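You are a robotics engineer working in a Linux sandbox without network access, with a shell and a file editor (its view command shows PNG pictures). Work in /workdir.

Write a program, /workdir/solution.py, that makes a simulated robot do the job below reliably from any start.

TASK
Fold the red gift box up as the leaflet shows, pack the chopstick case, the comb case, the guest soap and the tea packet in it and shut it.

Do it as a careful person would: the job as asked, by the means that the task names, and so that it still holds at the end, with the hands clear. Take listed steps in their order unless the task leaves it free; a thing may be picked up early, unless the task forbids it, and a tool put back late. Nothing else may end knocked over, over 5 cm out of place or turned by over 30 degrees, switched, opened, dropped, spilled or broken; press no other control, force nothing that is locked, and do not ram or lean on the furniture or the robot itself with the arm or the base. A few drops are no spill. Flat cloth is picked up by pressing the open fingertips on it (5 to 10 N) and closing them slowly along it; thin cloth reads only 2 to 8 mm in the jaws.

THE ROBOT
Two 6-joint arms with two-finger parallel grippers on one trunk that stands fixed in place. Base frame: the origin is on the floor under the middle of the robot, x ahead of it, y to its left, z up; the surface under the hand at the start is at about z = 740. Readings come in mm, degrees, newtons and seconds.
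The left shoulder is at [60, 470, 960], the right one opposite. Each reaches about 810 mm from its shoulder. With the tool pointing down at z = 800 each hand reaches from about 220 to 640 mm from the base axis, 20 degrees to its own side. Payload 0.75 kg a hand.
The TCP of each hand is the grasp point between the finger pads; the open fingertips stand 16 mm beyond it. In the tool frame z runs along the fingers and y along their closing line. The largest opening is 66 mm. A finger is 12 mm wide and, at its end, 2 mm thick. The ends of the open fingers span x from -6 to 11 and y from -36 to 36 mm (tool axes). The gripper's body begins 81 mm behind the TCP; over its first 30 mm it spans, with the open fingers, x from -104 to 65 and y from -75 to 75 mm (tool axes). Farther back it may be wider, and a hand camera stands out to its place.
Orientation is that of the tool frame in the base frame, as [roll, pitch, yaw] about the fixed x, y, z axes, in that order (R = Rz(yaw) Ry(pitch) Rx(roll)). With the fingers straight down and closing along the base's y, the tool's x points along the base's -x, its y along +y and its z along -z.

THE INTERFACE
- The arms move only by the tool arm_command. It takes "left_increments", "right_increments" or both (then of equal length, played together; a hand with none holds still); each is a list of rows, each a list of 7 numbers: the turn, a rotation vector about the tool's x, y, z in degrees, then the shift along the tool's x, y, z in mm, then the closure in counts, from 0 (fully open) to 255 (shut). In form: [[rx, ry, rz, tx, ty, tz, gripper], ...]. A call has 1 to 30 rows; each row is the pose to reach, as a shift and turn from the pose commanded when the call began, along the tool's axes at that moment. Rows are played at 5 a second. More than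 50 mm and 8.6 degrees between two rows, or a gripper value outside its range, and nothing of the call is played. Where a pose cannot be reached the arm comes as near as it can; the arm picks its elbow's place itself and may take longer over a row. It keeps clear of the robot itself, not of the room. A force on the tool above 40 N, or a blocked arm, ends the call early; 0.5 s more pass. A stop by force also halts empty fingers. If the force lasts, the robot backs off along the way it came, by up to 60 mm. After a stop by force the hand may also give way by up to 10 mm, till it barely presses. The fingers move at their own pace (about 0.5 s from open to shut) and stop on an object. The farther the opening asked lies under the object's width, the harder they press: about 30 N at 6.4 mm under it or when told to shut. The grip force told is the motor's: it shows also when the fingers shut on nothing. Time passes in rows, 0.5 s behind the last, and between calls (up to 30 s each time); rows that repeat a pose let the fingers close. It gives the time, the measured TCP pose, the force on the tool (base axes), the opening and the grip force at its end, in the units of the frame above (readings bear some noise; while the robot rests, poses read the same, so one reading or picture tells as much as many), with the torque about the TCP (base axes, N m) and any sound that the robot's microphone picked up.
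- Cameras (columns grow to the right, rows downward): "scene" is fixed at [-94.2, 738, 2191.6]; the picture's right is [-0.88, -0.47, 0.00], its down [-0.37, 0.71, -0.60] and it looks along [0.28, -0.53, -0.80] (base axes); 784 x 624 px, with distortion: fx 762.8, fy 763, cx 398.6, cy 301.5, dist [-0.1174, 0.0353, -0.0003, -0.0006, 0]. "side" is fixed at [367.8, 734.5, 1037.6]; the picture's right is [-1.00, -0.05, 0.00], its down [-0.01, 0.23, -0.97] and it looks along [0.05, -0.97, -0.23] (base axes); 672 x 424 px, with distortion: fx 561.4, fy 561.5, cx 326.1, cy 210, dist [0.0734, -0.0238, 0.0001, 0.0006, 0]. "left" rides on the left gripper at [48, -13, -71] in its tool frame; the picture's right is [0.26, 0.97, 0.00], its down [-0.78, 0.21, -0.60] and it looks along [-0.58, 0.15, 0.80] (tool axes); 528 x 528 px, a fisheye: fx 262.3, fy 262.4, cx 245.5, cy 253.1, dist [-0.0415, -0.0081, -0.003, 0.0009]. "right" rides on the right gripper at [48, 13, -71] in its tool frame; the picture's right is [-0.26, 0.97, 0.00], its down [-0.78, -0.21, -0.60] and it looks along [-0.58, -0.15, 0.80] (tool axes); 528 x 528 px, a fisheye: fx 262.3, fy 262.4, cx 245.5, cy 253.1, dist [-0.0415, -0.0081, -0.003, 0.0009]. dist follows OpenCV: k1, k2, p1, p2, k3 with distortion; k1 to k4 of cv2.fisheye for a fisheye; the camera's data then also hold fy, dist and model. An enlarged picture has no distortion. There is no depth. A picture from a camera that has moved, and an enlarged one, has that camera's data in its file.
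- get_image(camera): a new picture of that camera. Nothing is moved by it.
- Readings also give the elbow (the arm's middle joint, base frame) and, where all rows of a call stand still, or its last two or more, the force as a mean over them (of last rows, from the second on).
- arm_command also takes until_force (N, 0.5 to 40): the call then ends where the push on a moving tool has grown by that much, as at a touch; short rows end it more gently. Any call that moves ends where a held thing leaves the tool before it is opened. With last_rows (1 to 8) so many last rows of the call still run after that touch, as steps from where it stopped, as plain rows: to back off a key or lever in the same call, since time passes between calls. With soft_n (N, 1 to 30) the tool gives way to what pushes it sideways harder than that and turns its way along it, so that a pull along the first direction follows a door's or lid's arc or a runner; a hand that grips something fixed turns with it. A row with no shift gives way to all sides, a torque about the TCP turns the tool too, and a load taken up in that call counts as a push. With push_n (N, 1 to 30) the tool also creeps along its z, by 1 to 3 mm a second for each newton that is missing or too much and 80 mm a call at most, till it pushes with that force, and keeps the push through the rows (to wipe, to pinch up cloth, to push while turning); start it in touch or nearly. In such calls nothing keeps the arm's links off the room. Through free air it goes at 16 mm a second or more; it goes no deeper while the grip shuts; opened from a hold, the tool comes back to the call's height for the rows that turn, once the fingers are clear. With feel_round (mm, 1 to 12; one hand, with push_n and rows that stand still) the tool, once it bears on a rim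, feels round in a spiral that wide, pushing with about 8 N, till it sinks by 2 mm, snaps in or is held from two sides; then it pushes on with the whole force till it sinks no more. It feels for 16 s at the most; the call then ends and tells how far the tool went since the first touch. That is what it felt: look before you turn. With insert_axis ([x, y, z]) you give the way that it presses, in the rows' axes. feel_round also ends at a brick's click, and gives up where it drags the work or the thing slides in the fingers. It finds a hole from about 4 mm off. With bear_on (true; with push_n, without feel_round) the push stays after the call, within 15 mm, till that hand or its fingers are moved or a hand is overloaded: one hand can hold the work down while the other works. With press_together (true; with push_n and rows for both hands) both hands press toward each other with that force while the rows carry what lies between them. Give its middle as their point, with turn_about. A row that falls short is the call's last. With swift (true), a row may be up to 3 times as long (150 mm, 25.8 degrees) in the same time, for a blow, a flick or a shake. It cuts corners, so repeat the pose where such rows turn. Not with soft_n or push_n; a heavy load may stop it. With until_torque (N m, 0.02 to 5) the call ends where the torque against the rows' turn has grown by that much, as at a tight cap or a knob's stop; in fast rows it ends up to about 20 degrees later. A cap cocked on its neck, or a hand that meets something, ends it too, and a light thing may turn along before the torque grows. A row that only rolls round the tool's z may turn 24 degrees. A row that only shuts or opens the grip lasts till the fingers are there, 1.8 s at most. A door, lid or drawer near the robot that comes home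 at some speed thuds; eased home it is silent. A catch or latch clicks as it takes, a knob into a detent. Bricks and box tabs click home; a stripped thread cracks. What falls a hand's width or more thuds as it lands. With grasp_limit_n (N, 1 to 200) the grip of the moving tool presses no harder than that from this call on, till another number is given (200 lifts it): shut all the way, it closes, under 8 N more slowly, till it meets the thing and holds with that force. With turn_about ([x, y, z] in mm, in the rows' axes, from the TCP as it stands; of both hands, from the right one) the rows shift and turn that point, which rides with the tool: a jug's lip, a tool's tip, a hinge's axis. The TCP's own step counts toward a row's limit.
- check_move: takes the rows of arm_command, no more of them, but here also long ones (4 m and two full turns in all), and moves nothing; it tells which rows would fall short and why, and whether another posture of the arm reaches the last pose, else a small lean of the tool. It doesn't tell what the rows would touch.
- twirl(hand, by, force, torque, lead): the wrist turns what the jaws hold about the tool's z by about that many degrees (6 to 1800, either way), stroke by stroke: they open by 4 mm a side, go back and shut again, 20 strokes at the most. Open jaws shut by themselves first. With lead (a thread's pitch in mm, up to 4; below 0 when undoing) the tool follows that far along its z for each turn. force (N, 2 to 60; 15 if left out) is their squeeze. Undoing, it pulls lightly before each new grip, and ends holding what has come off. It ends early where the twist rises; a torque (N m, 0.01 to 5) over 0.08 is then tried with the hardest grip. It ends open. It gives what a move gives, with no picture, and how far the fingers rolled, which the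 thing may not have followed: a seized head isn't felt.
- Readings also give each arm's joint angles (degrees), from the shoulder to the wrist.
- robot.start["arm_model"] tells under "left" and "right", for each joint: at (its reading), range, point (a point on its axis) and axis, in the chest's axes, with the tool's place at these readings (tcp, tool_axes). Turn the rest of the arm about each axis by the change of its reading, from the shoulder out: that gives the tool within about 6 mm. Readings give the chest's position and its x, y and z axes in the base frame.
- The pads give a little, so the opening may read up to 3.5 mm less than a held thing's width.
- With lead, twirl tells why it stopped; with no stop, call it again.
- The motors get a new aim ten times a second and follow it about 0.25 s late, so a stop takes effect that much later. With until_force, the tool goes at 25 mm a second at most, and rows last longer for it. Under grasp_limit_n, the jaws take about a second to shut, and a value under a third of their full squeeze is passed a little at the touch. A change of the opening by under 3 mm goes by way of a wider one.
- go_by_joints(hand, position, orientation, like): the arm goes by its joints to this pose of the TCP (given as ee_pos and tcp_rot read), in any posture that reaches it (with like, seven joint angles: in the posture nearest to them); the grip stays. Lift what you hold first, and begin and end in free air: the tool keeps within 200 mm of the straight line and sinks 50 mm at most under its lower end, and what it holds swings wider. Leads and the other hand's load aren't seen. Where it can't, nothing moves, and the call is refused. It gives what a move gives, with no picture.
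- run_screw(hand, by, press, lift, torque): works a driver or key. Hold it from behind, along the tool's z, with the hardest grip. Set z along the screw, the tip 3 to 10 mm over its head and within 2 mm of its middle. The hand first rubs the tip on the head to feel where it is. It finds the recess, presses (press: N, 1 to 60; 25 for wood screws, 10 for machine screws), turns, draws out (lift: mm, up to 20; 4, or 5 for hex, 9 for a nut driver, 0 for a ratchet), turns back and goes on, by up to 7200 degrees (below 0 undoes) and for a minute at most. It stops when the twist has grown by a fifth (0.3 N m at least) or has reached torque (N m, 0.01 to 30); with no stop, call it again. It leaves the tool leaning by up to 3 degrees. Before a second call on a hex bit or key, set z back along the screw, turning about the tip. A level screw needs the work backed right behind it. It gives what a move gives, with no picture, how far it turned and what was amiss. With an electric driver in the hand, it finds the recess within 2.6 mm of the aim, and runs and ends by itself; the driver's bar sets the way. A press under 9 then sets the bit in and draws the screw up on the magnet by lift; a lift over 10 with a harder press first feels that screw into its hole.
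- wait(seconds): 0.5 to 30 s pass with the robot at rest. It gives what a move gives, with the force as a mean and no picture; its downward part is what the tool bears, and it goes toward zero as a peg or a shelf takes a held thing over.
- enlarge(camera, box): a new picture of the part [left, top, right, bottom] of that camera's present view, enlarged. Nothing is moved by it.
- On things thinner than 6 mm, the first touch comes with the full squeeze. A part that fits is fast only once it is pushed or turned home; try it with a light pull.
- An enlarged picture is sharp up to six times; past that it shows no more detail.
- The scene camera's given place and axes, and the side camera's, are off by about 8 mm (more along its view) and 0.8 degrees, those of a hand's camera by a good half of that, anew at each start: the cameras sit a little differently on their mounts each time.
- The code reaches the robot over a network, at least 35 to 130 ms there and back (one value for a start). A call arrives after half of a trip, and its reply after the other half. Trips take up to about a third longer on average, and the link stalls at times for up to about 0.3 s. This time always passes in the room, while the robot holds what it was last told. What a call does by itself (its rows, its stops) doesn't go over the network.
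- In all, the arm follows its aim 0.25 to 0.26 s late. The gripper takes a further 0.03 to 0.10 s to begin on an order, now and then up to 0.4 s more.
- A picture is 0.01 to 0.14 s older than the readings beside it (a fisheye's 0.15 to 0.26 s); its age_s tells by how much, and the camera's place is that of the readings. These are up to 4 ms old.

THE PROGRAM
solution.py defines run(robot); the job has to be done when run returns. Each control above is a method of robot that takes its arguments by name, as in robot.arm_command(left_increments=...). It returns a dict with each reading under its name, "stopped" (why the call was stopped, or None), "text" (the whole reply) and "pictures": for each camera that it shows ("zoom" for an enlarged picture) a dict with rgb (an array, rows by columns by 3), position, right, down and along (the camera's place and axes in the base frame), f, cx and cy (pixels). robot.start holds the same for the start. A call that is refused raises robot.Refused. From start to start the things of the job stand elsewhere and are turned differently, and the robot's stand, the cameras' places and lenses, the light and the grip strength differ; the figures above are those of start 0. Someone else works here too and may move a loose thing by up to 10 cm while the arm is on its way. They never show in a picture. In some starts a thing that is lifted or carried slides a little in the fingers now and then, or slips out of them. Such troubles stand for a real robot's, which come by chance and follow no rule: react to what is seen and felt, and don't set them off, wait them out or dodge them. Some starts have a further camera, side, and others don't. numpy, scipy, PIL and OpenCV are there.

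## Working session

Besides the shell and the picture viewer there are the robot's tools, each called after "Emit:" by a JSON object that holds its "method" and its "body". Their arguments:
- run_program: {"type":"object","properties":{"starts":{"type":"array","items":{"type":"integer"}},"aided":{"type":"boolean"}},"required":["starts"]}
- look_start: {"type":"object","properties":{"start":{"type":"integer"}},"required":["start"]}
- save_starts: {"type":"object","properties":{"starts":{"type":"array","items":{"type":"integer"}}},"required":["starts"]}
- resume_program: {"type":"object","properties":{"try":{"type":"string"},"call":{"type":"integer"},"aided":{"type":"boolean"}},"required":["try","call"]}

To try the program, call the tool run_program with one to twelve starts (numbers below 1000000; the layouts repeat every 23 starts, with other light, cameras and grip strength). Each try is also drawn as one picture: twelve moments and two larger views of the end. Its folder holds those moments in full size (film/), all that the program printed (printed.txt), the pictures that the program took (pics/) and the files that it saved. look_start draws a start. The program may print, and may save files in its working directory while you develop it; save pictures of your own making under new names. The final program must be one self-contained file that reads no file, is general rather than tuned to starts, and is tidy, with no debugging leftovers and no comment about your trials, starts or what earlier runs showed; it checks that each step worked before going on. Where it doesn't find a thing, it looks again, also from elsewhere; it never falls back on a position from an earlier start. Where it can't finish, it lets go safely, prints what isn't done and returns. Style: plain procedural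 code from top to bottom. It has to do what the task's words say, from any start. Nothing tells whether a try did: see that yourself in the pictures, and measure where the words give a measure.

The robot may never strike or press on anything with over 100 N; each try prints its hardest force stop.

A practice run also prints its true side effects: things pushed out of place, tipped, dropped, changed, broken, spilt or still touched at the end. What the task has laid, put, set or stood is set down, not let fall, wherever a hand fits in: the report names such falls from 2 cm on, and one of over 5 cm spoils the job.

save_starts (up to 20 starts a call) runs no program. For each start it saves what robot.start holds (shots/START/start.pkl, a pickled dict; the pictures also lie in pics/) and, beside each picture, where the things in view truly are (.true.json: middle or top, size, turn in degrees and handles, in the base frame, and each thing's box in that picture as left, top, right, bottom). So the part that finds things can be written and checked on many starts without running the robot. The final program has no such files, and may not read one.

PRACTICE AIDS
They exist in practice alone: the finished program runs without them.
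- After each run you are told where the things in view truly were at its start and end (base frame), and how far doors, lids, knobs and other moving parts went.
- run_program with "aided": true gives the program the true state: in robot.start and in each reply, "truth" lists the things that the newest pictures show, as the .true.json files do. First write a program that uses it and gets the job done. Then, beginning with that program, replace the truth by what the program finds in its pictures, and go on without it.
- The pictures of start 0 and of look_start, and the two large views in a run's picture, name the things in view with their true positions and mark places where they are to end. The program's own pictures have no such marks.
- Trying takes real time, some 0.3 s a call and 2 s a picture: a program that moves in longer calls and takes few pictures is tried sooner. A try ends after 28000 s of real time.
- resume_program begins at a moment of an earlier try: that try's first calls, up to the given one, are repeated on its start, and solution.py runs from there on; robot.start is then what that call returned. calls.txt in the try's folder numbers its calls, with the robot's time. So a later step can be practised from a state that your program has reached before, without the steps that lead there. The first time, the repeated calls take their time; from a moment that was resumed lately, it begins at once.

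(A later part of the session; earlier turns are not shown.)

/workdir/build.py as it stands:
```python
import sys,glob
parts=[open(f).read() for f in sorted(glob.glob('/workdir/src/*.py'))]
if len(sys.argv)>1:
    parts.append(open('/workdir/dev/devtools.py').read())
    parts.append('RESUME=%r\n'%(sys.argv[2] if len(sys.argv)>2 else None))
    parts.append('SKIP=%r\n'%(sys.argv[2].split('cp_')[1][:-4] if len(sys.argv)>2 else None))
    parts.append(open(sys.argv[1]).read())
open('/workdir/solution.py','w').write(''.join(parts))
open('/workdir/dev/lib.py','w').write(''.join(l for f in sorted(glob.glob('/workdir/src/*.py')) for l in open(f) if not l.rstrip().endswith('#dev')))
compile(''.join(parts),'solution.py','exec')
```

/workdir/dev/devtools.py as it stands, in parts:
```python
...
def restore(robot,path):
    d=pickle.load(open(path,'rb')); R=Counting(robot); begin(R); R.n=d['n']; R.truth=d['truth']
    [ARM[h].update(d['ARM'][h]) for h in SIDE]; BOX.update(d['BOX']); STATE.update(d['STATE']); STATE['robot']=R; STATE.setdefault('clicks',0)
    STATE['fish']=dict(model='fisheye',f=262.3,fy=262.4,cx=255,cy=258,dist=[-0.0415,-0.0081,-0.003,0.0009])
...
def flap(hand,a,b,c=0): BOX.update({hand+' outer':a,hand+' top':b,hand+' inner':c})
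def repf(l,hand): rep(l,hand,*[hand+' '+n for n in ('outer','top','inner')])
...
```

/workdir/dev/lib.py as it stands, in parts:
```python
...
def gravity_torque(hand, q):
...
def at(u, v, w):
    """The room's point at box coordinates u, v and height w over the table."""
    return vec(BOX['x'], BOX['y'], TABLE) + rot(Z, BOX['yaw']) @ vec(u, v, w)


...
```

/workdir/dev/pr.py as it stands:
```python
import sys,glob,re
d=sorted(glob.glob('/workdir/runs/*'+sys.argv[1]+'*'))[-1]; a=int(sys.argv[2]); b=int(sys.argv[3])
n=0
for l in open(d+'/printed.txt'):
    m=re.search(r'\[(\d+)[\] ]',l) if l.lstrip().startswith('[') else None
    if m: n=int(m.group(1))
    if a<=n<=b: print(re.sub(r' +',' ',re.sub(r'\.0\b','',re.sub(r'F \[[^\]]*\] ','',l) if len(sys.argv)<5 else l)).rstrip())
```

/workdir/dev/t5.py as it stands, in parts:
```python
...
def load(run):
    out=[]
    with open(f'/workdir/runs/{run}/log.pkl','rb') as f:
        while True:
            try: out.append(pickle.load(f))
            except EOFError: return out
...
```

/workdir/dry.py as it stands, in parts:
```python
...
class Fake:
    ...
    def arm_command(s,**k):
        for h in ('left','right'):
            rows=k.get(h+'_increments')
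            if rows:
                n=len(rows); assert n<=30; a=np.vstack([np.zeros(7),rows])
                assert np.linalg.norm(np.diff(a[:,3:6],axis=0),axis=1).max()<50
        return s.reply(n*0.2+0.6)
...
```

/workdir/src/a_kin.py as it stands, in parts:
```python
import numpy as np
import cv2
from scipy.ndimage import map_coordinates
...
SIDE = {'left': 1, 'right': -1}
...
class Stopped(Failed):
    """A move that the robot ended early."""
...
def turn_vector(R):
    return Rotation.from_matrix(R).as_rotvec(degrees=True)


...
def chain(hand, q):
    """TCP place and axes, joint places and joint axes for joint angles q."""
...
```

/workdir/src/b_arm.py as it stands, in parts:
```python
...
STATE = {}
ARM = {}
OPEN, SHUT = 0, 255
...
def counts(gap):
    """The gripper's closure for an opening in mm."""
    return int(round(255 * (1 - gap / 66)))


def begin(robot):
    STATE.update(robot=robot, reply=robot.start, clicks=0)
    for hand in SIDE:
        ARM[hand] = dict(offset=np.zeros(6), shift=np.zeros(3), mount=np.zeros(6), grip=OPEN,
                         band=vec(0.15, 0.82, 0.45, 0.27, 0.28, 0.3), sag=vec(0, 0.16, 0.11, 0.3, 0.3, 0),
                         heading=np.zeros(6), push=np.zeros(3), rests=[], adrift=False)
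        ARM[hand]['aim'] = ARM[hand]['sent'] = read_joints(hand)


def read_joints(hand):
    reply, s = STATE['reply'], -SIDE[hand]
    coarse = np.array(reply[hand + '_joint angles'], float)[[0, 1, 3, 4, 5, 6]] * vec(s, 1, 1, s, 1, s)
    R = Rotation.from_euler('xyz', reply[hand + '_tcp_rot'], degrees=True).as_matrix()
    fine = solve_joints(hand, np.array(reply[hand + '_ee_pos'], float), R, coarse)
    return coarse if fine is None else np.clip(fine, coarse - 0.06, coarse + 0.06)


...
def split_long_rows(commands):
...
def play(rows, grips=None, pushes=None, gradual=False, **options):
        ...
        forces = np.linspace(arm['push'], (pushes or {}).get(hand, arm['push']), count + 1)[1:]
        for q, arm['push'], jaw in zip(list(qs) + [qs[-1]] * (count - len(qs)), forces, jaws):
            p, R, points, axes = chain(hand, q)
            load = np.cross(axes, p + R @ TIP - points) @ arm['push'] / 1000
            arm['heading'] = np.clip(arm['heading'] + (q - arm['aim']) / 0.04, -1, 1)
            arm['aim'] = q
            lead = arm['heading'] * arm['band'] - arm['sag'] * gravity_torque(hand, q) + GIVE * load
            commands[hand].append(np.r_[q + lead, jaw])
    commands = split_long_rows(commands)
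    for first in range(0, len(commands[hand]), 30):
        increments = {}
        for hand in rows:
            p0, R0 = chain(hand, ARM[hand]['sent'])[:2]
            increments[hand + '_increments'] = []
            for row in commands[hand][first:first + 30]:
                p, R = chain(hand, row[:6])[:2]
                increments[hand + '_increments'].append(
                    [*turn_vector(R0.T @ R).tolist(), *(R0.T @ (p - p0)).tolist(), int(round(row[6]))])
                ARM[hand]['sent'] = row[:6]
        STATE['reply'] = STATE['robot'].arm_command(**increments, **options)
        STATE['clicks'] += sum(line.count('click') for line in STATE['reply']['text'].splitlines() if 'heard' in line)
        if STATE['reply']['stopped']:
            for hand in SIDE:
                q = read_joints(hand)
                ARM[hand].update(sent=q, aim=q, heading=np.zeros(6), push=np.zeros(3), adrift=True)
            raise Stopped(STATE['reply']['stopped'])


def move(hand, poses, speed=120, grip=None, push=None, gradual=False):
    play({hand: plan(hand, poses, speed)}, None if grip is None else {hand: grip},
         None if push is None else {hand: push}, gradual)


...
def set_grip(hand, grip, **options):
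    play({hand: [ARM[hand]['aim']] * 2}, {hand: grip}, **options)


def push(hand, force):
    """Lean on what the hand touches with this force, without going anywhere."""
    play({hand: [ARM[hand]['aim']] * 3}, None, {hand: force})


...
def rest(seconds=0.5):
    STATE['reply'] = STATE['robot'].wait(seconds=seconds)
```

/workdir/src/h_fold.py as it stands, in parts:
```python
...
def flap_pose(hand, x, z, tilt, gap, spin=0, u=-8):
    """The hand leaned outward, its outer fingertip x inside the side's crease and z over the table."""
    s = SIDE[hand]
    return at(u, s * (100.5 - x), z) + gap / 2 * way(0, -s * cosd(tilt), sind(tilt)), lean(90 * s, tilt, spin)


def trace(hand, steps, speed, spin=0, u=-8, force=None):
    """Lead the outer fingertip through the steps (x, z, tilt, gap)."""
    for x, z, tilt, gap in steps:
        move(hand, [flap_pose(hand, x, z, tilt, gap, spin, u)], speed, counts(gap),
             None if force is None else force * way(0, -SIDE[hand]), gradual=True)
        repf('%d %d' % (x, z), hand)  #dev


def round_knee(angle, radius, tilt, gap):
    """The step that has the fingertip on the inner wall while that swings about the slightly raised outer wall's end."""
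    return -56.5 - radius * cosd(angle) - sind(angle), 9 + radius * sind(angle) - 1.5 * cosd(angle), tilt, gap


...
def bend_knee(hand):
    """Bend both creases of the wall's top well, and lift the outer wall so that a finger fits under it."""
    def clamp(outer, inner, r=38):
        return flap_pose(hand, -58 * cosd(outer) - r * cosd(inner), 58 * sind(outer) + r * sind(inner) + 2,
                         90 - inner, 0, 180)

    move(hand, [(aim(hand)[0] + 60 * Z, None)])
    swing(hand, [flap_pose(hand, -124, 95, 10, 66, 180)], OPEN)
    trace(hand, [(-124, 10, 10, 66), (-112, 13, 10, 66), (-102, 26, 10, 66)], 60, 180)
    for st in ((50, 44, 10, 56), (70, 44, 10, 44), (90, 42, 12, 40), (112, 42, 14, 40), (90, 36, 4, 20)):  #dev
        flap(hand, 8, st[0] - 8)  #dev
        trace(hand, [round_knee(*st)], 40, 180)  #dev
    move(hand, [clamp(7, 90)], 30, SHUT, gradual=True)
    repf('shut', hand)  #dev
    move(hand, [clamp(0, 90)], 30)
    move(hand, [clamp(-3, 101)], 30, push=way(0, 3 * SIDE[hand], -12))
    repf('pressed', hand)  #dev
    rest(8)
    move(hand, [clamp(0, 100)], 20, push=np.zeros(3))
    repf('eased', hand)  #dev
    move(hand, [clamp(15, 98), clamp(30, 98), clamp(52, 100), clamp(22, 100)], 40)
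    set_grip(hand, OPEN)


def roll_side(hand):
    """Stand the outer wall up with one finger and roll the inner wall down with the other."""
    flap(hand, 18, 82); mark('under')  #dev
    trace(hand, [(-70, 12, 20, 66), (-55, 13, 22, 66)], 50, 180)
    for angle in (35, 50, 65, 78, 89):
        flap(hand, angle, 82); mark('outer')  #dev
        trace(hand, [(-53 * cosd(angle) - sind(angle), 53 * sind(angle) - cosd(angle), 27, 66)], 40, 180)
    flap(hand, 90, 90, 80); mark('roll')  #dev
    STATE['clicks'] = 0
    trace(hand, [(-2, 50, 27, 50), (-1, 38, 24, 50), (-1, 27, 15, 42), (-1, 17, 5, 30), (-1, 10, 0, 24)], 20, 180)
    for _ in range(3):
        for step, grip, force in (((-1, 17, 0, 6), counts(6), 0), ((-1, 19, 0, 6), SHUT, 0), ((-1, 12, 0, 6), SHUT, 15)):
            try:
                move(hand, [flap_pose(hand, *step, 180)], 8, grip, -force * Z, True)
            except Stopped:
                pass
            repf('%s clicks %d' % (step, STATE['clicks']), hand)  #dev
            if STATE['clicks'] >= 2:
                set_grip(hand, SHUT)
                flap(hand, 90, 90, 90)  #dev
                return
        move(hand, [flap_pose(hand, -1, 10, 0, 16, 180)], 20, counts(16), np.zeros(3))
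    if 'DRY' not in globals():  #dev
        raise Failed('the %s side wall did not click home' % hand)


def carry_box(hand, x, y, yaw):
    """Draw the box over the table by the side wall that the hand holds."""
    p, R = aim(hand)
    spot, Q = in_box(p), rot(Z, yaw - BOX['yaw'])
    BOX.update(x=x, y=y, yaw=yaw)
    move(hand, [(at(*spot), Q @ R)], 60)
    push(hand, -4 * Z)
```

```bash
cd /workdir; python3 - <<'E'
s=open('src/b_arm.py').read()
old=s[s.index("    commands = split_long_rows(commands)\n    for first"):s.index("def move(hand")]
new='''    send(commands, **options)


def send(commands, **options):
    """Send rows of joint angles and closures {hand: rows} as the robot's increments."""
    commands = split_long_rows(commands)
    for first in range(0, len(next(iter(commands.values()))), 30):
        increments = {}
        for hand, rows in commands.items():
            p0, R0 = chain(hand, ARM[hand]['sent'])[:2]
            increments[hand + '_increments'] = []
            for row in rows[first:first + 30]:
                p, R = chain(hand, row[:6])[:2]
                increments[hand + '_increments'].append(
                    [*turn_vector(R0.T @ R).tolist(), *(R0.T @ (p - p0)).tolist(), int(round(row[6]))])
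                ARM[hand]['sent'] = row[:6]
        reply = STATE['reply'] = STATE['robot'].arm_command(**increments, **options)
        STATE['clicks'] += sum(line.count('click') for line in reply['text'].splitlines() if 'heard' in line)
        if reply['stopped']:
            go_on(commands, first, reply['stopped'])
            return


def go_on(commands, first, reason):
    """A stop resets both hands' commands. Card slipping from the jaws is no reason not to play the remaining rows."""
    wanted = {hand: np.r_[ARM[hand]['sent'], ARM[hand]['grip']] for hand in SIDE}
    for hand in SIDE:
        ARM[hand].update(sent=read_joints(hand), adrift=True)
    row = re.search(r'row (\\d+)', reason)
    if 'left the tool' not in reason or not row or STATE['carrying']:
        for hand in SIDE:
            ARM[hand].update(aim=read_joints(hand), heading=np.zeros(6), push=np.zeros(3))
        raise Stopped(reason)
    rest_of = {hand: rows[min(first + int(row[1]), len(rows) - 1):] for hand, rows in commands.items()}
    count = len(next(iter(rest_of.values())))
    send({hand: rest_of.get(hand, [wanted[hand]] * count) for hand in SIDE})


'''
s=s.replace(old,new).replace("clicks=0)","clicks=0, carrying=False)")
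open('src/b_arm.py','w').write(s)
s=open('src/a_kin.py').read()
s=s.replace("import numpy as np\n","import re\n\nimport numpy as np\n",1)
open('src/a_kin.py','w').write(s)
s=open('dev/devtools.py').read()
s=s.replace("STATE.setdefault('clicks',0)","STATE.setdefault('clicks',0); STATE.setdefault('carrying',False)")
open('dev/devtools.py','w').write(s)
s=open('src/h_fold.py').read()
old=s[s.index("    for st in ((50, 44, 10, 56)"):s.index("    set_grip(hand, OPEN)\n\n\ndef roll_side")]
new='''    flap(hand, 8, 80)  #dev
    trace(hand, [round_knee(50, 44, 10, 56), round_knee(70, 44, 10, 44), round_knee(90, 42, 12, 40),
                 round_knee(112, 42, 16, 40), (-31, 34, 25, 32), (-27, 26, 28, 24)], 45, 180)
    rest(3)
    trace(hand, [(-34, 38, 22, 32), round_knee(92, 34, 4, 20)], 50, 180)
    move(hand, [clamp(3, 88)], 30, SHUT, gradual=True)
    repf('shut', hand)  #dev
    move(hand, [clamp(15, 92), clamp(30, 98), clamp(52, 100), clamp(22, 98)], 40)
'''
s=s.replace(old,new)
old=s[s.index("            try:\n                move(hand, [flap_pose(hand, *step, 180)]"):s.index("            repf('%s clicks")]
s=s.replace(old,"            move(hand, [flap_pose(hand, *step, 180)], 8, grip, -force * Z, True)\n")
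open('src/h_fold.py','w').write(s)
E
python3 build.py dev/y1.py && python3 dry.py 9 | tail -3; python3 build.py dev/y1.py /workdir/runs/049_start9/cp_leftflap.pkl 2>&1 || ls runs/049_start9;  python3 build.py dev/y1.py /workdir/runs/047_start9/cp_leftflap.pkl
```

```text
right front ear 135 
right front ear 150 
rightflap   !! right SPIN 168
```

Emit:
{"method": "resume_program", "body": {"try": "047_start9", "call": 178, "aided": true}}

```text
start 9: the program crashed; ended at 576 s after 124 calls; force stops 0; side effects: gift box left side is still touched; gift box left inner is still touched; gift box right front ear is still touched; picture: runs/050_start9/film.png
truly, at the start (base frame, mm): red gift box middle [362.0, -110.0, 741.0], turned -92.0 degrees; chopstick case middle [322.0, 215.0, 748.0], turned -45.0 degrees; red gift box inside top [366.0, -110.0, 742.0], turned -92.0 degrees; comb case middle [309.0, -510.0, 748.0], turned -144.0 degrees; guest soap middle [538.0, 106.0, 749.0], turned 88.0 degrees; tea packet middle [552.0, -375.0, 749.0], turned 98.0 degrees; red gift box right inner wall middle [357.0, -300.0, 741.0], turned to 0.0 degrees (shut 90.0, open 0.0); red gift box right wall top middle [358.0, -270.0, 741.0], turned to 0.0 degrees (shut 90.0, open 0.0); red gift box left front ear middle [283.0, 15.0, 741.0], turned to -0.0 degrees (shut 90.0, open 0.0); red gift box right outer wall middle [359.0, -239.0, 741.0], turned to 0.0 degrees (shut 90.0, open 0.0); red gift box left outer wall middle [366.0, 20.0, 741.0], turned to 0.0 degrees (shut 90.0, open 0.0); red gift box left wall top middle [367.0, 51.0, 741.0], turned to 0.0 degrees (shut 90.0, open 0.0); red gift box right back ear middle [442.0, -235.0, 741.0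], turned to 0.0 degrees (shut 90.0, open 0.0); red gift box left inner wall middle [367.0, 81.0, 741.0], turned to 0.0 degrees (shut 90.0, open 0.0); red gift box right front ear middle [276.0, -230.0, 741.0], turned to -0.0 degrees (shut 90.0, open 0.0); red gift box front wall middle [278.0, -107.0, 741.0], turned to 0.0 degrees (shut 90.0, open 0.0)
truly, at the end (base frame, mm): red gift box middle [423.0, 38.0, 748.0], turned -91.0 degrees; chopstick case middle [322.0, 215.0, 748.0], turned -45.0 degrees; red gift box inside top [427.0, 38.0, 749.0], turned -91.0 degrees; comb case middle [309.0, -510.0, 748.0], turned -144.0 degrees; guest soap middle [538.0, 106.0, 749.0], turned 88.0 degrees; tea packet middle [552.0, -375.0, 749.0], turned 98.0 degrees; red gift box left outer wall middle [424.0, 138.0, 779.0], turned to 89.6 degrees (shut 90.0, open 0.0); red gift box left inner wall middle [424.0, 133.0, 780.0], turned to 91.5 degrees (shut 90.0, open 0.0); red gift box left front ear middle [393.0, 136.0, 778.0], turned to 89.5 degrees (shut 90.0, open 0.0); red gift box left wall top middle [424.0, 135.0, 808.0], turned to 89.0 degrees (shut 90.0, open 0.0); red gift box right front ear middle [385.0, -76.0, 773.0], turned to 53.3 degrees (shut 90.0, open 0.0); red gift box right outer wall middle [422.0, -92.0, 746.0], turned to 0.8 degrees (shut 90.0, open 0.0); red gift box left back ear middle [457.0, 135.0, 778.0], turned to 89.5 degrees (shut 90.0, open 0.0); red gift box right back ear middle [461.0, -79.0, 773.0], turned to 46.7 degrees (shut 90.0, open 0.0); red gift box right wall top middle [421.0, -121.0, 748.0], turned to 63.2 degrees (shut 90.0, open 0.0); red gift box right inner wall middle [421.0, -130.0, 777.0], turned to 10.5 degrees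 (shut 90.0, open 0.0)
truly, parts that move: red gift box right inner wall turns from 90 (shut) to 0 (open) degrees: 0 at the start, 0 to 23.5 on the way, 10.5 at the end; red gift box right wall top turns from 90 (shut) to 0 (open) degrees: 0 at the start, 0 to 114.5 on the way, 63.2 at the end; red gift box left front ear turns from 90 (shut) to 0 (open) degrees: -0 at the start, -0 to 99 on the way, 89.5 at the end; red gift box right outer wall turns from 90 (shut) to 0 (open) degrees: 0 at the start, 0 to 6.5 on the way, 0.8 at the end; red gift box left outer wall turns from 90 (shut) to 0 (open) degrees: 0 at the start, 0 to 90.6 on the way, 89.6 at the end; red gift box left wall top turns from 90 (shut) to 0 (open) degrees: 0 at the start, -0.7 to 122.3 on the way, 89 at the end; red gift box right back ear turns from 90 (shut) to 0 (open) degrees: 0 at the start, -1 to 81.5 on the way, 46.7 at the end; red gift box left inner wall turns from 90 (shut) to 0 (open) degrees: 0 at the start, 0 to 106.7 on the way, 91.5 at the end
.7  1.6] Router=0.1 Rtop=83.6? Rinner=10.6 [424.0, 39.0, 748.0] 0.0 2 gap 65.9
  [286] -2 50 [ -8.3 -76.6  64.6] F [ 6.6  7.8 -2.4] Router=0.1 Rtop=83.6? Rinner=10.6 [424.0, 39.0, 749.0] 0.0 2 gap 50.2
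  [287] -1 38 [ -6.  -78.2  53.3] F [-5.9 -5.4  3.3] Router=2.9 Rtop=83.6? Rinner=10.6 [424.0, 39.0, 746.0] 0.0 3 gap 50.0
  [288] -1 27 [ -2.2 -82.3  39.3] F [-5.8 -9.2  4. ] Router=2.9 Rtop=63.7 Rinner=10.6 [424.0, 39.0, 746.0] 0.0 3 gap 41.9
  [289] -1 17 [ -6.2 -87.3  21.4] F [ -7.7 -10.2   1.1] Router=1.0 Rtop=63.5 Rinner=10.6 [423.0, 38.0, 747.0] -1.0 2 gap 30.4
  [290] -1 10 [ -4.9 -89.8  13.4] F [ -8.6 -12.3   2.2] Router=0.9 Rtop=63.5 Rinner=10.6 [423.0, 38.0, 747.0] -1.0 2 gap 24.3
  [291] (-1, 17, 0, 6) clicks 0 [ -7.8 -96.9  15.4] F [ 8.9 10.  -5.4] Router=0.8 Rtop=63.5 Rinner=10.6 [423.0, 38.0, 749.0] -1.0 1 gap 5.9
  [292] (-1, 19, 0, 6) clicks 0 [ -7.7 -97.4  16.7] F [ 8.3  9.9 -4.7] Router=0.8 Rtop=63.5 Rinner=10.5 [423.0, 37.0, 749.0] -1.0 1 gap 0.0
  [293] (-1, 12, 0, 6) clicks 0 [ -10.5 -101.6    2. ] F [-0.9 -1.7  4.5] Router=2.9 Rtop=63.4 Rinner=10.5 [422.0, 38.0, 746.0] -1.0 3 gap 0.0
  [295] (-1, 17, 0, 6) clicks 0 [ -7.9 -97.9  15.6] F [10.9 13.2 -4.6] Router=0.8 Rtop=63.4 Rinner=10.5 [423.0, 37.0, 749.0] -1.0 1 gap 5.9
  [296] (-1, 19, 0, 6) clicks 0 [ -8.2 -98.3  16.4] F [ 6.   7.4 -6. ] Router=0.8 Rtop=63.4 Rinner=10.5 [423.0, 37.0, 749.0] -1.0 1 gap 0.0
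  [297] (-1, 12, 0, 6) clicks 0 [ -10.4 -102.6    2.5] F [1.4 1.7 3.9] Router=2.2 Rtop=63.3 Rinner=10.5 [423.0, 38.0, 746.0] -1.0 3 gap 0.0
  [299] (-1, 17, 0, 6) clicks 0 [ -7.2 -97.2  14.6] F [ 8.   9.4 -5.4] Router=0.7 Rtop=63.3 Rinner=10.5 [423.0, 37.0, 749.0] -1.0 1 gap 6.0
  [300] (-1, 19, 0, 6) clicks 0 [ -7.2 -97.4  17.4] F [ 9.  10.8 -4.5] Router=0.7 Rtop=63.3 Rinner=10.5 [423.0, 37.0, 749.0] -1.0 1 gap 0.1
  [301] (-1, 12, 0, 6) clicks 0 [ -10.5 -103.2    2.1] F [ 0.5 -0.3  3.2] Router=2.6 Rtop=63.3 Rinner=10.5 [422.0, 38.0, 746.0] -1.0 3 gap 0.1
Traceback (most recent call last):
  File "solution.py", line 1014, in run
    look(); roll_side('right'); snap('right')
            ~~~~~~~~~^^^^^^^^^
  File "solution.py", line 889, in roll_side
    raise Failed('the %s side wall did not click home' % hand)
<run_path>.Failed: the right side wall did not click home
```

```bash
cd /workdir; python3 dev/pr.py 050 200 283 | cut -c1-220
```

```text
 [200] -112 13 [ -7.8 182.2 17.4] Louter=0.6 Ltop=23.5 Linner=9.4 [377, -96, 741] 0 0 gap 66
 [201] -102 26 [ -8.1 172.7 27.6] Louter=0.6 Ltop=25.2 Linner=9.7 [377, -95, 741] 0 0 gap 66
 [202] -85 41 [ -7.5 161.9 43. ] Louter=5.5 Ltop=35.9 Linner=14.3 [377, -95, 741] 0 0 gap 55.9
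 [203] -72 49 [ -7.6 153.7 50.6] Louter=9.4 Ltop=43.2 Linner=17.6 [377, -95, 741] 0 0 gap 44.2
 [204] -57 51 [ -7. 140.3 53.7] Louter=9.4 Ltop=58.8 Linner=22.2 [377, -95, 741] 0 0 gap 40.3
 [205] -41 48 [ -6.6 125.3 53.1] Louter=9.6 Ltop=81 Linner=22.2 [377, -95, 741] 0 0 gap 40.3
 [206] -31 34 [ -6.1 116.8 40.9] Louter=0.1 Ltop=110.8 Linner=21.6 [377, -95, 741] 0 0 gap 32.1
 [207] -27 26 [ -6.3 115.7 34.5] Louter=-0 Ltop=121.1 Linner=21.3 [377, -95, 741] 0 0 gap 23.7
 [209] -34 38 [ -9. 122.9 40.6] Louter=2.4 Ltop=109 Linner=14.7 [377, -95, 741] 0 0 gap 32.5
 [210] -56 43 [ -9.1 147.9 44.5] Louter=1.5 Ltop=80.5 Linner=11.3 [377, -95, 741] 0 0 gap 19.7
 [211] shut [ -7.6 160.4 42.4] Louter=0.6 Ltop=78.1 Linner=9.1 [377, -96, 741] 0 0 gap 0.9
 [214] free [ -8.3 150.4 59.7] Louter=18 Ltop=68.9 Linner=8.8 [377, -96, 741] 0 0 gap 66.1
CHECKPOINT leftroll 214
 [215] -70 12 [ -6.9 139.8 22.5] Louter=18 Ltop=68.9 Linner=8.8 [377, -96, 741] 0 0 gap 66.1
 [216] -55 13 [ -8.1 125.6 26.4] Louter=18 Ltop=68.9 Linner=8.8 [377, -96, 741] 0 0 gap 66
 [217] -43 29 [ -6.4 115.7 42.2] Louter=36 Ltop=68.7 Linner=8.8 [377, -96, 741] 0 0 gap 66.1
 [218] -34 39 [ -6.8 110.7 50.1] Louter=45.1 Ltop=68.6 Linner=8.8 [377, -96, 741] 0 0 gap 66.1
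 [219] -23 47 [-7.4 98.1 60.4] Louter=61.2 Ltop=68.6 Linner=8.8 [377, -96, 741] 0 0 gap 66.1
 [220] -11 51 [-7.2 86. 64.9] Louter=75.3 Ltop=68.5 Linner=8.8 [377, -96, 741] 0 0 gap 66.1
 [221] -1 52 [-6.8 76.8 66. ] Louter=85.3 Ltop=68.5 Linner=8.8 [377, -96, 741] 0 0 gap 66.1
 [222] -2 50 [-4.5 79.5 62.7] Louter=90.3 Ltop=68 Linner=8.8 [377, -96, 741] 0 0 gap 49.6
 [223] -1 38 [-6.8 80.2 49. ] Louter=88.8 Ltop=80.6 Linner=11 [377, -96, 741] 0 0 gap 49.6
 [224] -1 27 [-6.1 81.5 34.6] Louter=90.6 Ltop=90.9 Linner=26.8 [377, -96, 741] 0 0 gap 41.7
 [225] -1 17 [-7.5 87. 20.8] Louter=88.9 Ltop=96.7 Linner=50.3 [378, -96, 741] 0 0 gap 30.1
 [226] -1 10 [-8.1 89.3 12.6] Louter=90.3 Ltop=101.9 Linner=57.5 [378, -97, 741] -1 0 gap 23.7
STOPPED 227 stopped in row 8 (left hand): the held thing left the tool; the commanded pose is now the measured one
 [228] (-1, 17, 0, 6) clicks 0 [-5.7 96.6 16.5] Louter=89.7 Ltop=74.1 Linner=106.2 [379, -98, 742] -1 1 gap 5.8
 [229] (-1, 19, 0, 6) clicks 0 [-6.3 97.4 18. ] Louter=89.7 Ltop=73.6 Linner=106.7 [379, -97, 743] -1 1 gap 5.3
 [230] (-1, 12, 0, 6) clicks 0 [-7.3 97.8 13.3] Louter=90 Ltop=74.7 Linner=105.6 [378, -97, 741] -1 0 gap 5.2
STOPPED 232 stopped in row 6 (left hand): the held thing left the tool; the commanded pose is now the measured one
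 [233] (-1, 17, 0, 6) clicks 0 [-4.7 97.4 19.3] Louter=89.7 Ltop=74.3 Linner=106 [378, -97, 741] -1 0 gap 6
 [234] (-1, 19, 0, 6) clicks 0 [-6. 98. 19.7] Louter=89.7 Ltop=74.3 Linner=106 [378, -97, 742] 0 0 gap 6
 TEXT 235 heard: click, click
 [235] (-1, 12, 0, 6) clicks 2 [-6.8 98.2 14.7] Louter=89.9 Ltop=88.6 Linner=91.8 [377, -96, 741] 0 0 gap 6
[237 449s] left | ([377, -96, 741], 0, 0) back=86? front=85 Lbackear=90 Lfrontear=90 Linner=92 Louter=90 Ltop=89 Rinner=11? Rtop=32
CHECKPOINT carry 237
[245 468s] carried | ([421, 37, 745], -1, 1) back=85 front=85 Lbackear=90 Lfrontear=90 Linner=92 Louter=90 Ltop=89 Rinner=11 Rtop=32?
CHECKPOINT rightears 245
 [248] over [ 62.1 -90.6 45.1] Rback ear=79.7 back=85.3? [436, 48, 751] 4 6 gap 0
 [251] out [ 23. -175.2 95.4] Rback ear=46.9 back=85.3? [420, 40, 745] -1 2 gap 0
 [256] over [-29.9 -68.1 19.7] Rfront ear=147.7 front=85.2 [419, 38, 746] -2 3 gap 0
 [259] out [ -31. -146.1 85.2] Rfront ear=89.1 front=85.2? [422, 37, 749] -1 2 gap 0
[260 516s] ears | ([422, 37, 749], -1, 2) back=89? front=85? Lbackear=90 Lfrontear=90 Linner=92 Louter=90 Ltop=89 Rbackear=47? Rfrontear=89 Rinner=11 Rtop=32 Rwing=16
CHECKPOINT rightflap 260
 [263] -124 10 [ -7.1 -189.8 19.7] Router=0.8 Rtop=31.7 Rinner=10.8 [422, 37, 749] 0 2 gap 66
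 [264] -112 13 [ -8.7 -181.5 19.5] Router=0.8 Rtop=31.7 Rinner=10.8 [422, 37, 749] 0 2 gap 66
 [265] -102 26 [ -8.3 -172. 29.4] Router=0.8 Rtop=31.7 Rinner=10.8 [422, 37, 749] 0 2 gap 66
 [266] -85 41 [ -7.3 -161. 42.7] Router=3.3 Rtop=39.4 Rinner=13.7 [422, 37, 750] 0 2 gap 55.5
 [267] -72 49 [ -6.6 -154. 50.1] Router=3.7 Rtop=48.2 Rinner=17.5 [422, 37, 750] 0 2 gap 44.2
 [268] -57 51 [ -6.1 -142.6 56.1] Router=3.7 Rtop=61.5 Rinner=22.2 [423, 37, 751] 0 2 gap 40.3
 [269] -41 48 [ -3.8 -125.3 57.7] Router=3.7 Rtop=85.7 Rinner=23.3 [424, 38, 750] 0 2 gap 40.3
 [270] -31 34 [ -5.3 -116.7 46.9] Router=2.8 Rtop=103.3 Rinner=23.5 [424, 39, 746] 0 3 gap 31.8
 [271] -27 26 [ -5.2 -115.9 38.6] Router=2.8 Rtop=114.1 Rinner=22.9 [425, 39, 746] 0 3 gap 23.8
 [273] -34 38 [ -7.5 -123.6 40.6] Router=3.3 Rtop=103.7 Rinner=17.9 [424, 39, 746] 0 3 gap 32.7
 [274] -56 43 [ -6.3 -148.6 45.5] Router=1.3 Rtop=77.3 Rinner=14 [425, 39, 748] 0 2 gap 19.6
 [275] shut [ -6. -158.3 42.7] Router=0 Rtop=78.6 Rinner=11.4 [425, 39, 748] 0 2 gap 0.7
 [278] free [ -7.3 -149.4 59. ] Router=0.9 Rtop=64 Rinner=10.7 [424, 38, 751] 0 1 gap 65.9
CHECKPOINT rightroll 278
 [279] -70 12 [ -6.4 -139.1 24. ] Router=0.9 Rtop=64 Rinner=10.7 [424, 38, 751] 0 1 gap 65.9
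 [280] -55 13 [ -6.5 -128.9 26.7] Router=2.4 Rtop=64.8 Rinner=10.7 [425, 39, 751] 0 1 gap 66
 [281] -43 29 [ -1. -124.8 39.6] Router=3.8 Rtop=67.2 Rinner=10.7 [429, 43, 754] 0 2 gap 66
 [282] -34 39 [ 0.8 -123.2 46.9] Router=3.8 Rtop=70.7 Rinner=10.7 [430, 44, 757] 0 4 gap 66
 [283] -23 47 [ 8.2 -117.5 57.2] Router=3.9 Rtop=83.6 Rinner=10.7 [435, 49, 761] 1 6 gap 66
```

```bash
cd /workdir; cat > dev/lg.py <<'E'
import sys,pickle,glob,numpy as np
sys.path.insert(0,'/workdir/dev'); from lib import *
np.set_printoptions(precision=2,suppress=True,linewidth=200)
d=sorted(glob.glob('/workdir/runs/*'+sys.argv[1]+'*'))[-1]; a,b=int(sys.argv[2]),int(sys.argv[3])
f=open(d+'/log.pkl','rb')
while True:
    try: n,k,D=pickle.load(f)
    except EOFError: break
    if a<=n<=b:
        for h in sys.argv[4:]:
            e=D[h]; print(n,k[:6],h[0],'q',e['q'],'aim-q',e['aim']-e['q'],'sent-q',e['sent']-e['q'],'dp',(chain(h,e['aim'])[0]-chain(h,e['q'])[0]).round(1),e['F'])
E
python3 dev/lg.py 050 225 246 left | cut -d'q' -f1,3-; python3 dev/lg.py 050 225 243 right
```

```text
225 arm_co l q [ 0.05  0.43 -0.35 -0.35  0.14  0.51] sent-q [-0.1  -0.14 -1.03 -0.11  0.33  0.21] dp [-0.4 -0.4 -2.5] [-7.7, 11.6, 1.8]
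226 arm_co l q [ 0.05  0.4  -0.29 -0.07  0.07  0.32] sent-q [-0.11 -0.19 -0.98  0.18  0.28  0.02] dp [ 0.2  0.2 -2.6] [-7.4, 12.6, 3.8]
227 arm_co l q [ 0.07 -0.78  0.79 -0.44  0.13 -0.03] sent-q [ 0.22 -2.77  0.53 -0.19 -0.06  0.27] dp [-1.8  1.5  3.7] [-4.1, 6.0, 0.3]
228 arm_co l q [ 0.05 -0.48  0.85 -0.38 -0.09 -0.16] sent-q [ 0.2  -2.47  0.59 -0.13 -0.29  0.14] dp [-2.1  1.9  0.5] [9.5, -15.3, -11.7]
229 arm_co l q [ 0.05 -0.37  0.53 -0.38  0.03 -0.05] sent-q [ 0.2  -2.37  0.15 -0.13  0.24  0.25] dp [-1.6  1.1  1. ] [12.9, -20.1, -5.8]
230 arm_co l q [ 0.03  0.09  0.09 -0.14  0.03 -0.35] sent-q [ 0.18  0.87  0.38  0.07 -0.13 -0.05] dp [-0.6  0.6 -1.3] [3.2, -5.9, 10.6]
231 arm_co l q [-0.12  0.54  0.44 -0.32 -0.6   0.42] sent-q [-0.27 -0.04 -0.24 -0.07 -0.39  0.12] dp [-3.   0.5 -7.5] [-7.6, 14.8, 0.2]
232 arm_co l q [-0.11 -0.19  0.79 -0.42 -0.15 -0.23] sent-q [ 0.04 -2.18  0.53 -0.17 -0.34  0.07] dp [-3.7  1.3 -2. ] [-2.8, 4.6, 0.4]
233 arm_co l q [-0.1   0.3  -0.13 -0.36  0.65 -0.33] sent-q [ 0.05 -1.7  -0.39 -0.11  0.45 -0.03] dp [-3.1  1.  -2.3] [11.2, -17.7, -9.1]
234 arm_co l q [-0.05  0.35 -0.57 -0.27  0.93 -0.33] sent-q [ 0.1  -1.64 -0.95 -0.02  1.14 -0.03] dp [-1.8  0.4 -0.8] [7.6, -14.8, -5.4]
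235 arm_co l q [-0.04  0.24  0.07 -0.14 -0.11 -0.13] sent-q [ 0.12  1.03  0.37  0.07 -0.27  0.17] dp [-1.1  0.2 -2.7] [-7.6, 11.4, 8.6]
236 arm_co l q [-0.07  0.15  0.16 -0.05 -0.13 -0.25] sent-q [ 0.08  0.93  0.45  0.16 -0.29  0.05] dp [-1.2  0.3 -2.2] [-3.5, 4.5, 7.7]
238 arm_co l q [-0.06  0.11  0.2  -0.05 -0.13 -0.25] sent-q [ 0.1   0.9   0.5   0.16 -0.29  0.05] dp [-1.1  0.5 -2.1] [-3.3, 4.8, 7.4]
239 arm_co l q [-0.06  0.11  0.2  -0.05 -0.13 -0.28] sent-q [ 0.1   0.9   0.5   0.16 -0.29  0.02] dp [-1.1  0.5 -2.1] [-3.6, 4.9, 7.7]
240 arm_co l q [-0.06  0.11  0.2  -0.05 -0.13 -0.28] sent-q [ 0.1   0.9   0.5   0.16 -0.29  0.02] dp [-1.1  0.5 -2.1] [-3.4, 3.9, 8.1]
241 go_by_ l q [-0.06  0.08  0.2  -0.05 -0.13 -0.29] sent-q [ 0.09  0.86  0.5   0.16 -0.29  0.01] dp [-1.2  0.3 -1.7] [-2.3, 3.8, 8.5]
242 arm_co l q [ 0.11 -0.27  0.65  0.28 -0.11 -0.51] sent-q [ 0.27 -0.92  0.93  0.51 -0.27 -0.21] dp [-0.9  3.3 -0.4] [8.1, -8.9, 0.0]
243 arm_co l q [-0.11  0.09  0.47  0.22  0.02 -0.78] sent-q [ 0.04 -1.41  0.4   0.46 -0.16 -0.48] dp [-2.7  2.1 -2.8] [3.5, -4.0, -0.8]
244 arm_co l q [-0.13  0.32  0.48  0.22 -0.03 -0.71] sent-q [ 0.02 -1.18  0.41  0.47 -0.21 -0.41] dp [-3.3  2.5 -4.7] [2.2, -2.9, 0.6]
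245 arm_co l q [-0.13  0.42  0.51  0.22 -0.03 -0.71] sent-q [ 0.02 -1.08  0.44  0.47 -0.21 -0.41] dp [-3.7  2.9 -5.7] [2.7, -3.4, 0.1]
246 arm_co l q [-0.13  0.43  0.55  0.22 -0.03 -0.71] sent-q [ 0.02 -1.07  0.49  0.47 -0.21 -0.41] dp [-3.9  3.1 -6. ] [2.8, -2.5, -0.5]
225 arm_co r q [  48.08   34.38  102.36   -4.22   45.79 -131.69] aim-q [ 0.25  0.07  0.03 -0.55  0.22 -0.41] sent-q [ 0.27  0.96  0.36 -0.15  0.1  -0.11] dp [-1.  -0.5 -0.5] [-0.6, -1.7, 18.9]
226 arm_co r q [  47.99   34.46  102.26   -4.24   45.96 -131.7 ] aim-q [ 0.34 -0.    0.13 -0.54  0.05 -0.4 ] sent-q [ 0.36  0.88  0.46 -0.14 -0.07 -0.1 ] dp [-1.5  0.  -0.3] [0.3, -1.4, 18.4]
227 arm_co r q [  47.93   34.46  102.25   -4.24   45.96 -131.57] aim-q [ 0.4  -0.01  0.14 -0.54  0.05 -0.53] sent-q [ 0.42  0.88  0.47 -0.14 -0.07 -0.24] dp [-1.8  0.3 -0.3] [1.2, 1.3, 2.8]
228 arm_co r q [  47.94   34.27  102.41   -4.24   45.9  -131.56] aim-q [ 0.4   0.18 -0.02 -0.54  0.11 -0.54] sent-q [ 0.42  1.07  0.31 -0.14 -0.01 -0.24] dp [-1.6  0.5 -1.1] [2.8, 1.8, 12.4]
229 arm_co r q [  47.95   34.17  102.46   -4.24   45.79 -131.72] aim-q [ 0.39  0.28 -0.07 -0.54  0.22 -0.37] sent-q [ 0.41  1.17  0.26 -0.14  0.1  -0.08] dp [-1.8  0.2 -1.7] [1.7, 0.7, 13.6]
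230 arm_co r q [  48.07   34.34  102.46   -4.44   45.64 -131.45] aim-q [ 0.27  0.11 -0.07 -0.34  0.37 -0.65] sent-q [ 0.29  1.    0.26  0.06  0.24 -0.36] dp [-1.5 -0.1 -0.4] [-0.1, -2.4, 6.7]
231 arm_co r q [  48.12   34.36  102.44   -4.51   45.76 -131.34] aim-q [ 0.22  0.09 -0.05 -0.26  0.25 -0.76] sent-q [ 0.23  0.98  0.28  0.14  0.13 -0.46] dp [-1.1  0.  -0.4] [-0.7, -1.8, 8.8]
232 arm_co r q [  48.07   34.36  102.38   -4.54   45.86 -131.79] aim-q [ 0.27  0.09  0.   -0.24  0.15 -0.31] sent-q [ 0.29  0.98  0.34  0.16  0.03 -0.01] dp [-1.5  0.3 -0.6] [1.4, 1.5, 2.3]
233 arm_co r q [  48.05   34.33  102.41   -4.54   45.83 -131.86] aim-q [ 0.29  0.12 -0.02 -0.24  0.19 -0.24] sent-q [0.31 1.01 0.31 0.16 0.06 0.06] dp [-1.6  0.3 -0.8] [-2.2, -3.5, 12.0]
234 arm_co r q [  48.07   34.35  102.34   -4.35   45.86 -132.22] aim-q [ 0.27  0.1   0.05 -0.43  0.15  0.12] sent-q [ 0.29  0.99  0.38 -0.03  0.03  0.42] dp [-1.4 -0.3 -0.8] [-2.3, -3.3, 12.3]
235 arm_co r q [  48.12   34.39  102.34   -4.34   45.86 -132.07] aim-q [ 0.22  0.07  0.04 -0.43  0.15 -0.02] sent-q [ 0.24  0.95  0.38 -0.03  0.03  0.27] dp [-1.  -0.4 -0.5] [-1.4, -2.5, 9.3]
236 arm_co r q [  48.12   34.39  102.34   -4.34   45.89 -132.06] aim-q [ 0.22  0.07  0.04 -0.43  0.12 -0.04] sent-q [ 0.24  0.95  0.38 -0.03 -0.    0.26] dp [-0.9 -0.3 -0.5] [-1.9, -1.8, 9.6]
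238 arm_co r q [  48.08   33.68  102.31   -4.28   46.24 -131.47] aim-q [ 0.03  0.44  0.03 -0.06 -0.08 -0.59] sent-q [ 0.05 -1.15 -0.15  0.2  -0.   -0.29] dp [-1.1 -1.  -3.3] [0.8, 0.2, -5.4]
239 arm_co r q [  48.09   24.74  100.86   -4.54   56.04 -131.3 ] aim-q [ 0.03  0.7  -0.03  0.13  0.31 -0.66] sent-q [ 0.04 -0.84 -0.67 -0.03  0.39 -0.36] dp [-2.  -1.5 -5. ] [0.2, -0.5, -5.4]
240 arm_co r q [  39.32   10.44  110.33   -4.61   60.31 -140.81] aim-q [-0.14  1.01 -0.12  0.21  0.7  -0.08] sent-q [-0.16 -0.37 -0.39  0.17  0.78 -0.38] dp [-2.1 -2.2 -5.9] [7.4, 6.1, -2.5]
241 go_by_ r q [  39.31   10.41  110.34   -4.44   60.96 -141.04] aim-q [-0.13  1.03 -0.13  0.05  0.05  0.16] sent-q [-0.15 -0.34 -0.4   0.    0.13 -0.14] dp [-0.1 -1.  -6. ] [-2.5, -1.5, 0.5]
242 arm_co r q [  39.3    10.41  110.35   -4.44   60.96 -141.05] aim-q [ 0.01  0.   -0.01  0.    0.    0.01] sent-q [-0.14 -0.34 -0.41  0.    0.13 -0.13] dp [-0.   0.1  0. ] [-2.0, -2.4, 1.3]
243 arm_co r q [  39.29   10.44  110.34   -4.44   60.95 -141.06] aim-q [ 0.02 -0.03  0.    0.    0.01  0.02] sent-q [-0.13 -0.37 -0.4   0.01  0.14 -0.12] dp [-0.1  0.1  0.2] [-2.3, -0.7, 0.0]
```

```bash
cd /workdir; python3 - <<'E'
s=open('src/b_arm.py').read()
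s=s.replace("""        ARM[hand].update(sent=read_joints(hand), adrift=True)
""","""        q = read_joints(hand)
        ARM[hand].update(sent=q - ARM[hand]['sag'] * gravity_torque(hand, q), adrift=True)
""")
open('src/b_arm.py','w').write(s)
s=open('src/h_fold.py').read()
old=s[s.index("    for _ in range(3):\n        for step, grip"):s.index("    if 'DRY' not in globals():  #dev\n        raise")]
new='''    for gap in (5, 3.5, 5.5, 0):
        for z, force in ((19, 0), (10, 12)):
            move(hand, [flap_pose(hand, -2, z, 0, 6, 180)], 8, counts(gap), -force * Z, True)
            repf('%s %s clicks %d' % (gap, z, STATE['clicks']), hand)  #dev
        if STATE['clicks'] >= 2:
            set_grip(hand, SHUT)
            flap(hand, 90, 90, 90)  #dev
            return
        move(hand, [flap_pose(hand, -1, 10, 0, 16, 180)], 20, counts(16), np.zeros(3))
'''
s=s.replace(old,new)
s=s.replace("""    move(hand, [(at(*spot), Q @ R)], 60)
    push(hand, -4 * Z)
""","""    move(hand, [(at(*spot), Q @ R)], 60)
    push(hand, -16 * Z)
""")
open('src/h_fold.py','w').write(s)
E
python3 build.py dev/y1.py /workdir/runs/050_start9/cp_leftroll.pkl
```

```text
(no output)
```

Emit:
{"method": "resume_program", "body": {"try": "050_start9", "call": 214, "aided": true}}

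```text
start 9: the program ran to its end; ended at 562 s after 75 calls; force stops 0; side effects: gift box right side is still touched; gift box right inner is still touched; gift box left side is still touched; gift box left inner is still touched; picture: runs/051_start9/film.png
truly, at the start (base frame, mm): red gift box middle [362.0, -110.0, 741.0], turned -92.0 degrees; chopstick case middle [322.0, 215.0, 748.0], turned -45.0 degrees; red gift box inside top [366.0, -110.0, 742.0], turned -92.0 degrees; comb case middle [309.0, -510.0, 748.0], turned -144.0 degrees; guest soap middle [538.0, 106.0, 749.0], turned 88.0 degrees; tea packet middle [552.0, -375.0, 749.0], turned 98.0 degrees; red gift box right inner wall middle [357.0, -300.0, 741.0], turned to 0.0 degrees (shut 90.0, open 0.0); red gift box right wall top middle [358.0, -270.0, 741.0], turned to 0.0 degrees (shut 90.0, open 0.0); red gift box left front ear middle [283.0, 15.0, 741.0], turned to -0.0 degrees (shut 90.0, open 0.0); red gift box right outer wall middle [359.0, -239.0, 741.0], turned to 0.0 degrees (shut 90.0, open 0.0); red gift box left outer wall middle [366.0, 20.0, 741.0], turned to 0.0 degrees (shut 90.0, open 0.0); red gift box left wall top middle [367.0, 51.0, 741.0], turned to 0.0 degrees (shut 90.0, open 0.0); red gift box right back ear middle [442.0, -235.0, 741.0], turned to 0.0 degrees (shut 90.0, open 0.0); red gift box left inner wall middle [367.0, 81.0, 741.0], turned to 0.0 degrees (shut 90.0, open 0.0); red gift box right front ear middle [276.0, -230.0, 741.0], turned to -0.0 degrees (shut 90.0, open 0.0); red gift box front wall middle [278.0, -107.0, 741.0], turned to 0.0 degrees (shut 90.0, open 0.0)
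truly, at the end (base frame, mm): red gift box middle [420.0, 45.0, 741.0], turned -90.0 degrees; chopstick case middle [322.0, 215.0, 748.0], turned -45.0 degrees; red gift box inside top [424.0, 45.0, 742.0], turned -90.0 degrees; comb case middle [309.0, -510.0, 748.0], turned -144.0 degrees; guest soap middle [538.0, 106.0, 749.0], turned 88.0 degrees; tea packet middle [552.0, -375.0, 749.0], turned 98.0 degrees; red gift box right outer wall middle [421.0, -56.0, 770.0], turned to 90.0 degrees (shut 90.0, open 0.0); red gift box right inner wall middle [421.0, -51.0, 770.0], turned to 91.7 degrees (shut 90.0, open 0.0); red gift box left outer wall middle [419.0, 146.0, 770.0], turned to 90.0 degrees (shut 90.0, open 0.0); red gift box left inner wall middle [419.0, 141.0, 770.0], turned to 90.5 degrees (shut 90.0, open 0.0); red gift box left front ear middle [386.0, 143.0, 770.0], turned to 89.6 degrees (shut 90.0, open 0.0); red gift box right front ear middle [387.0, -54.0, 770.0], turned to 89.6 degrees (shut 90.0, open 0.0); red gift box right wall top middle [421.0, -54.0, 798.0], turned to 88.8 degrees (shut 90.0, open 0.0); red gift box left wall top middle [419.0, 143.0, 798.0], turned to 90.1 degrees (shut 90.0, open 0.0); red gift box right back ear middle [455.0, -54.0, 770.0], turned to 89.6 degrees (shut 90.0, open 0.0); red gift box left back ear middle [453.0, 144.0, 770.0], turned to 89.6 degrees (shut 90.0, open 0.0)
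truly, parts that move: red gift box right inner wall turns from 90 (shut) to 0 (open) degrees: 0 at the start, 0 to 105.6 on the way, 91.7 at the end; red gift box right wall top turns from 90 (shut) to 0 (open) degrees: 0 at the start, 0 to 117.8 on the way, 88.8 at the end; red gift box left front ear turns from 90 (shut) to 0 (open) degrees: -0 at the start, -0 to 99.1 on the way, 89.6 at the end; red gift box right outer wall turns from 90 (shut) to 0 (open) degrees: 0 at the start, 0 to 90 on the way, 90 at the end; red gift box left outer wall turns from 90 (shut) to 0 (open) degrees: 0 at the start, 0 to 91 on the way, 90 at the end; red gift box left wall top turns from 90 (shut) to 0 (open) degrees: 0 at the start, -0.7 to 122.3 on the way, 90.1 at the end; red gift box right back ear turns from 90 (shut) to 0 (open) degrees: 0 at the start, -1 to 150.7 on the way, 89.6 at the end; red gift box left inner wall turns from 90 (shut) to 0 (open) degrees: 0 at the start, 0 to 107.5 on the way, 90.5 at the end
159.1   43.6] F [8.5 9.1 0.2] Router=0.3 Rtop=76.1 Rinner=11.3 [420.0, 46.0, 741.0] 0.0 0 gap 0.7
  [270] free [  -8.6 -150.1   60.3] F [ 3.4  2.8 -2.7] Router=16.2 Rtop=66.4 Rinner=11.2 [420.0, 45.0, 741.0] 0.0 0 gap 65.9
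CHECKPOINT rightroll 270
  [271] -70 12 [  -8.2 -139.4   22.1] F [ 8.3  7.8 -5.5] Router=16.2 Rtop=66.4 Rinner=11.2 [420.0, 45.0, 741.0] 0.0 0 gap 65.9
  [272] -55 13 [  -7.4 -125.1   27.7] F [-4.8 -4.3  3.1] Router=16.7 Rtop=66.4 Rinner=11.2 [420.0, 45.0, 741.0] 0.0 0 gap 65.9
  [273] -43 29 [  -6.7 -116.8   40.6] F [ 8.5  6.5 -5. ] Router=33.3 Rtop=66.2 Rinner=11.2 [420.0, 45.0, 741.0] 0.0 0 gap 65.9
  [274] -34 39 [  -7.  -111.8   49.4] F [ 0.4 -1.  -6.1] Router=41.4 Rtop=66.1 Rinner=11.2 [420.0, 46.0, 742.0] 0.0 0 gap 65.9
  [275] -23 47 [  -6.3 -100.2   60.1] F [-5.4 -6.6 -0.5] Router=56.7 Rtop=66.1 Rinner=11.2 [420.0, 46.0, 742.0] 0.0 1 gap 65.9
  [276] -11 51 [ -6.3 -87.8  66.6] F [-7.1 -7.2  1.6] Router=71.6 Rtop=66.1 Rinner=11.2 [421.0, 46.0, 742.0] 0.0 1 gap 65.9
  [277] -1 52 [ -6.1 -77.   68.3] F [-7.7 -9.   1.3] Router=84.4 Rtop=66.1 Rinner=11.2 [421.0, 46.0, 742.0] 0.0 0 gap 65.9
  [278] -2 50 [ -7.9 -80.4  62.2] F [ 7.8  7.7 -3. ] Router=88.2 Rtop=66.0 Rinner=11.2 [421.0, 46.0, 741.0] 0.0 0 gap 50.5
  [279] -1 38 [ -6.8 -81.4  51.3] F [-7.5 -8.4  2.4] Router=85.4 Rtop=79.8 Rinner=12.8 [421.0, 46.0, 741.0] 0.0 0 gap 50.5
  [280] -1 27 [ -7.2 -82.   36.1] F [-8.  -9.5  2.9] Router=88.2 Rtop=96.9 Rinner=20.3 [421.0, 46.0, 741.0] 0.0 0 gap 41.3
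  [281] -1 17 [ -7.2 -86.5  22.9] F [-7.6 -9.6  2.7] Router=89.6 Rtop=98.2 Rinner=48.5 [421.0, 47.0, 741.0] 0.0 0 gap 29.3
  [282] -1 10 [ -7.2 -87.8  14.3] F [ -7.2 -10.7   2.7] Router=89.4 Rtop=98.6 Rinner=59.0 [422.0, 47.0, 741.0] 0.0 0 gap 24.2
  [283] 5 19 clicks 0 [ -8.9 -98.5  16. ] F [10.6 14.9  0.2] Router=89.7 Rtop=74.7 Rinner=105.6 [420.0, 45.0, 741.0] 0.0 0 gap 5.4
  [284] 5 10 clicks 0 [ -8.8 -98.6  15.3] F [-4.1 -3.8 14.3] Router=90.0 Rtop=75.4 Rinner=104.9 [420.0, 45.0, 741.0] 0.0 0 gap 5.4
  TEXT 286 heard: click, click
  [286] 3.5 19 clicks 2 [ -9.5 -99.   16.2] F [11.3 14.  -0.3] Router=89.5 Rtop=88.8 Rinner=91.7 [420.0, 45.0, 742.0] 0.0 0 gap 6.0
  [287] 3.5 10 clicks 2 [ -8.5 -99.3  11.6] F [-5.9 -6.4 13. ] Router=90.0 Rtop=88.8 Rinner=91.7 [420.0, 45.0, 741.0] 0.0 0 gap 5.8
[289 562s] right | ([420.0, 45.0, 741.0], 0.0, 0) back=85? front=85? Lbackear=90 Lfrontear=90 Linner=90 Louter=90 Ltop=90 Rbackear=90 Rfrontear=90 Rinner=92 Router=90 Rtop=89
CHECKPOINT pack 289
```

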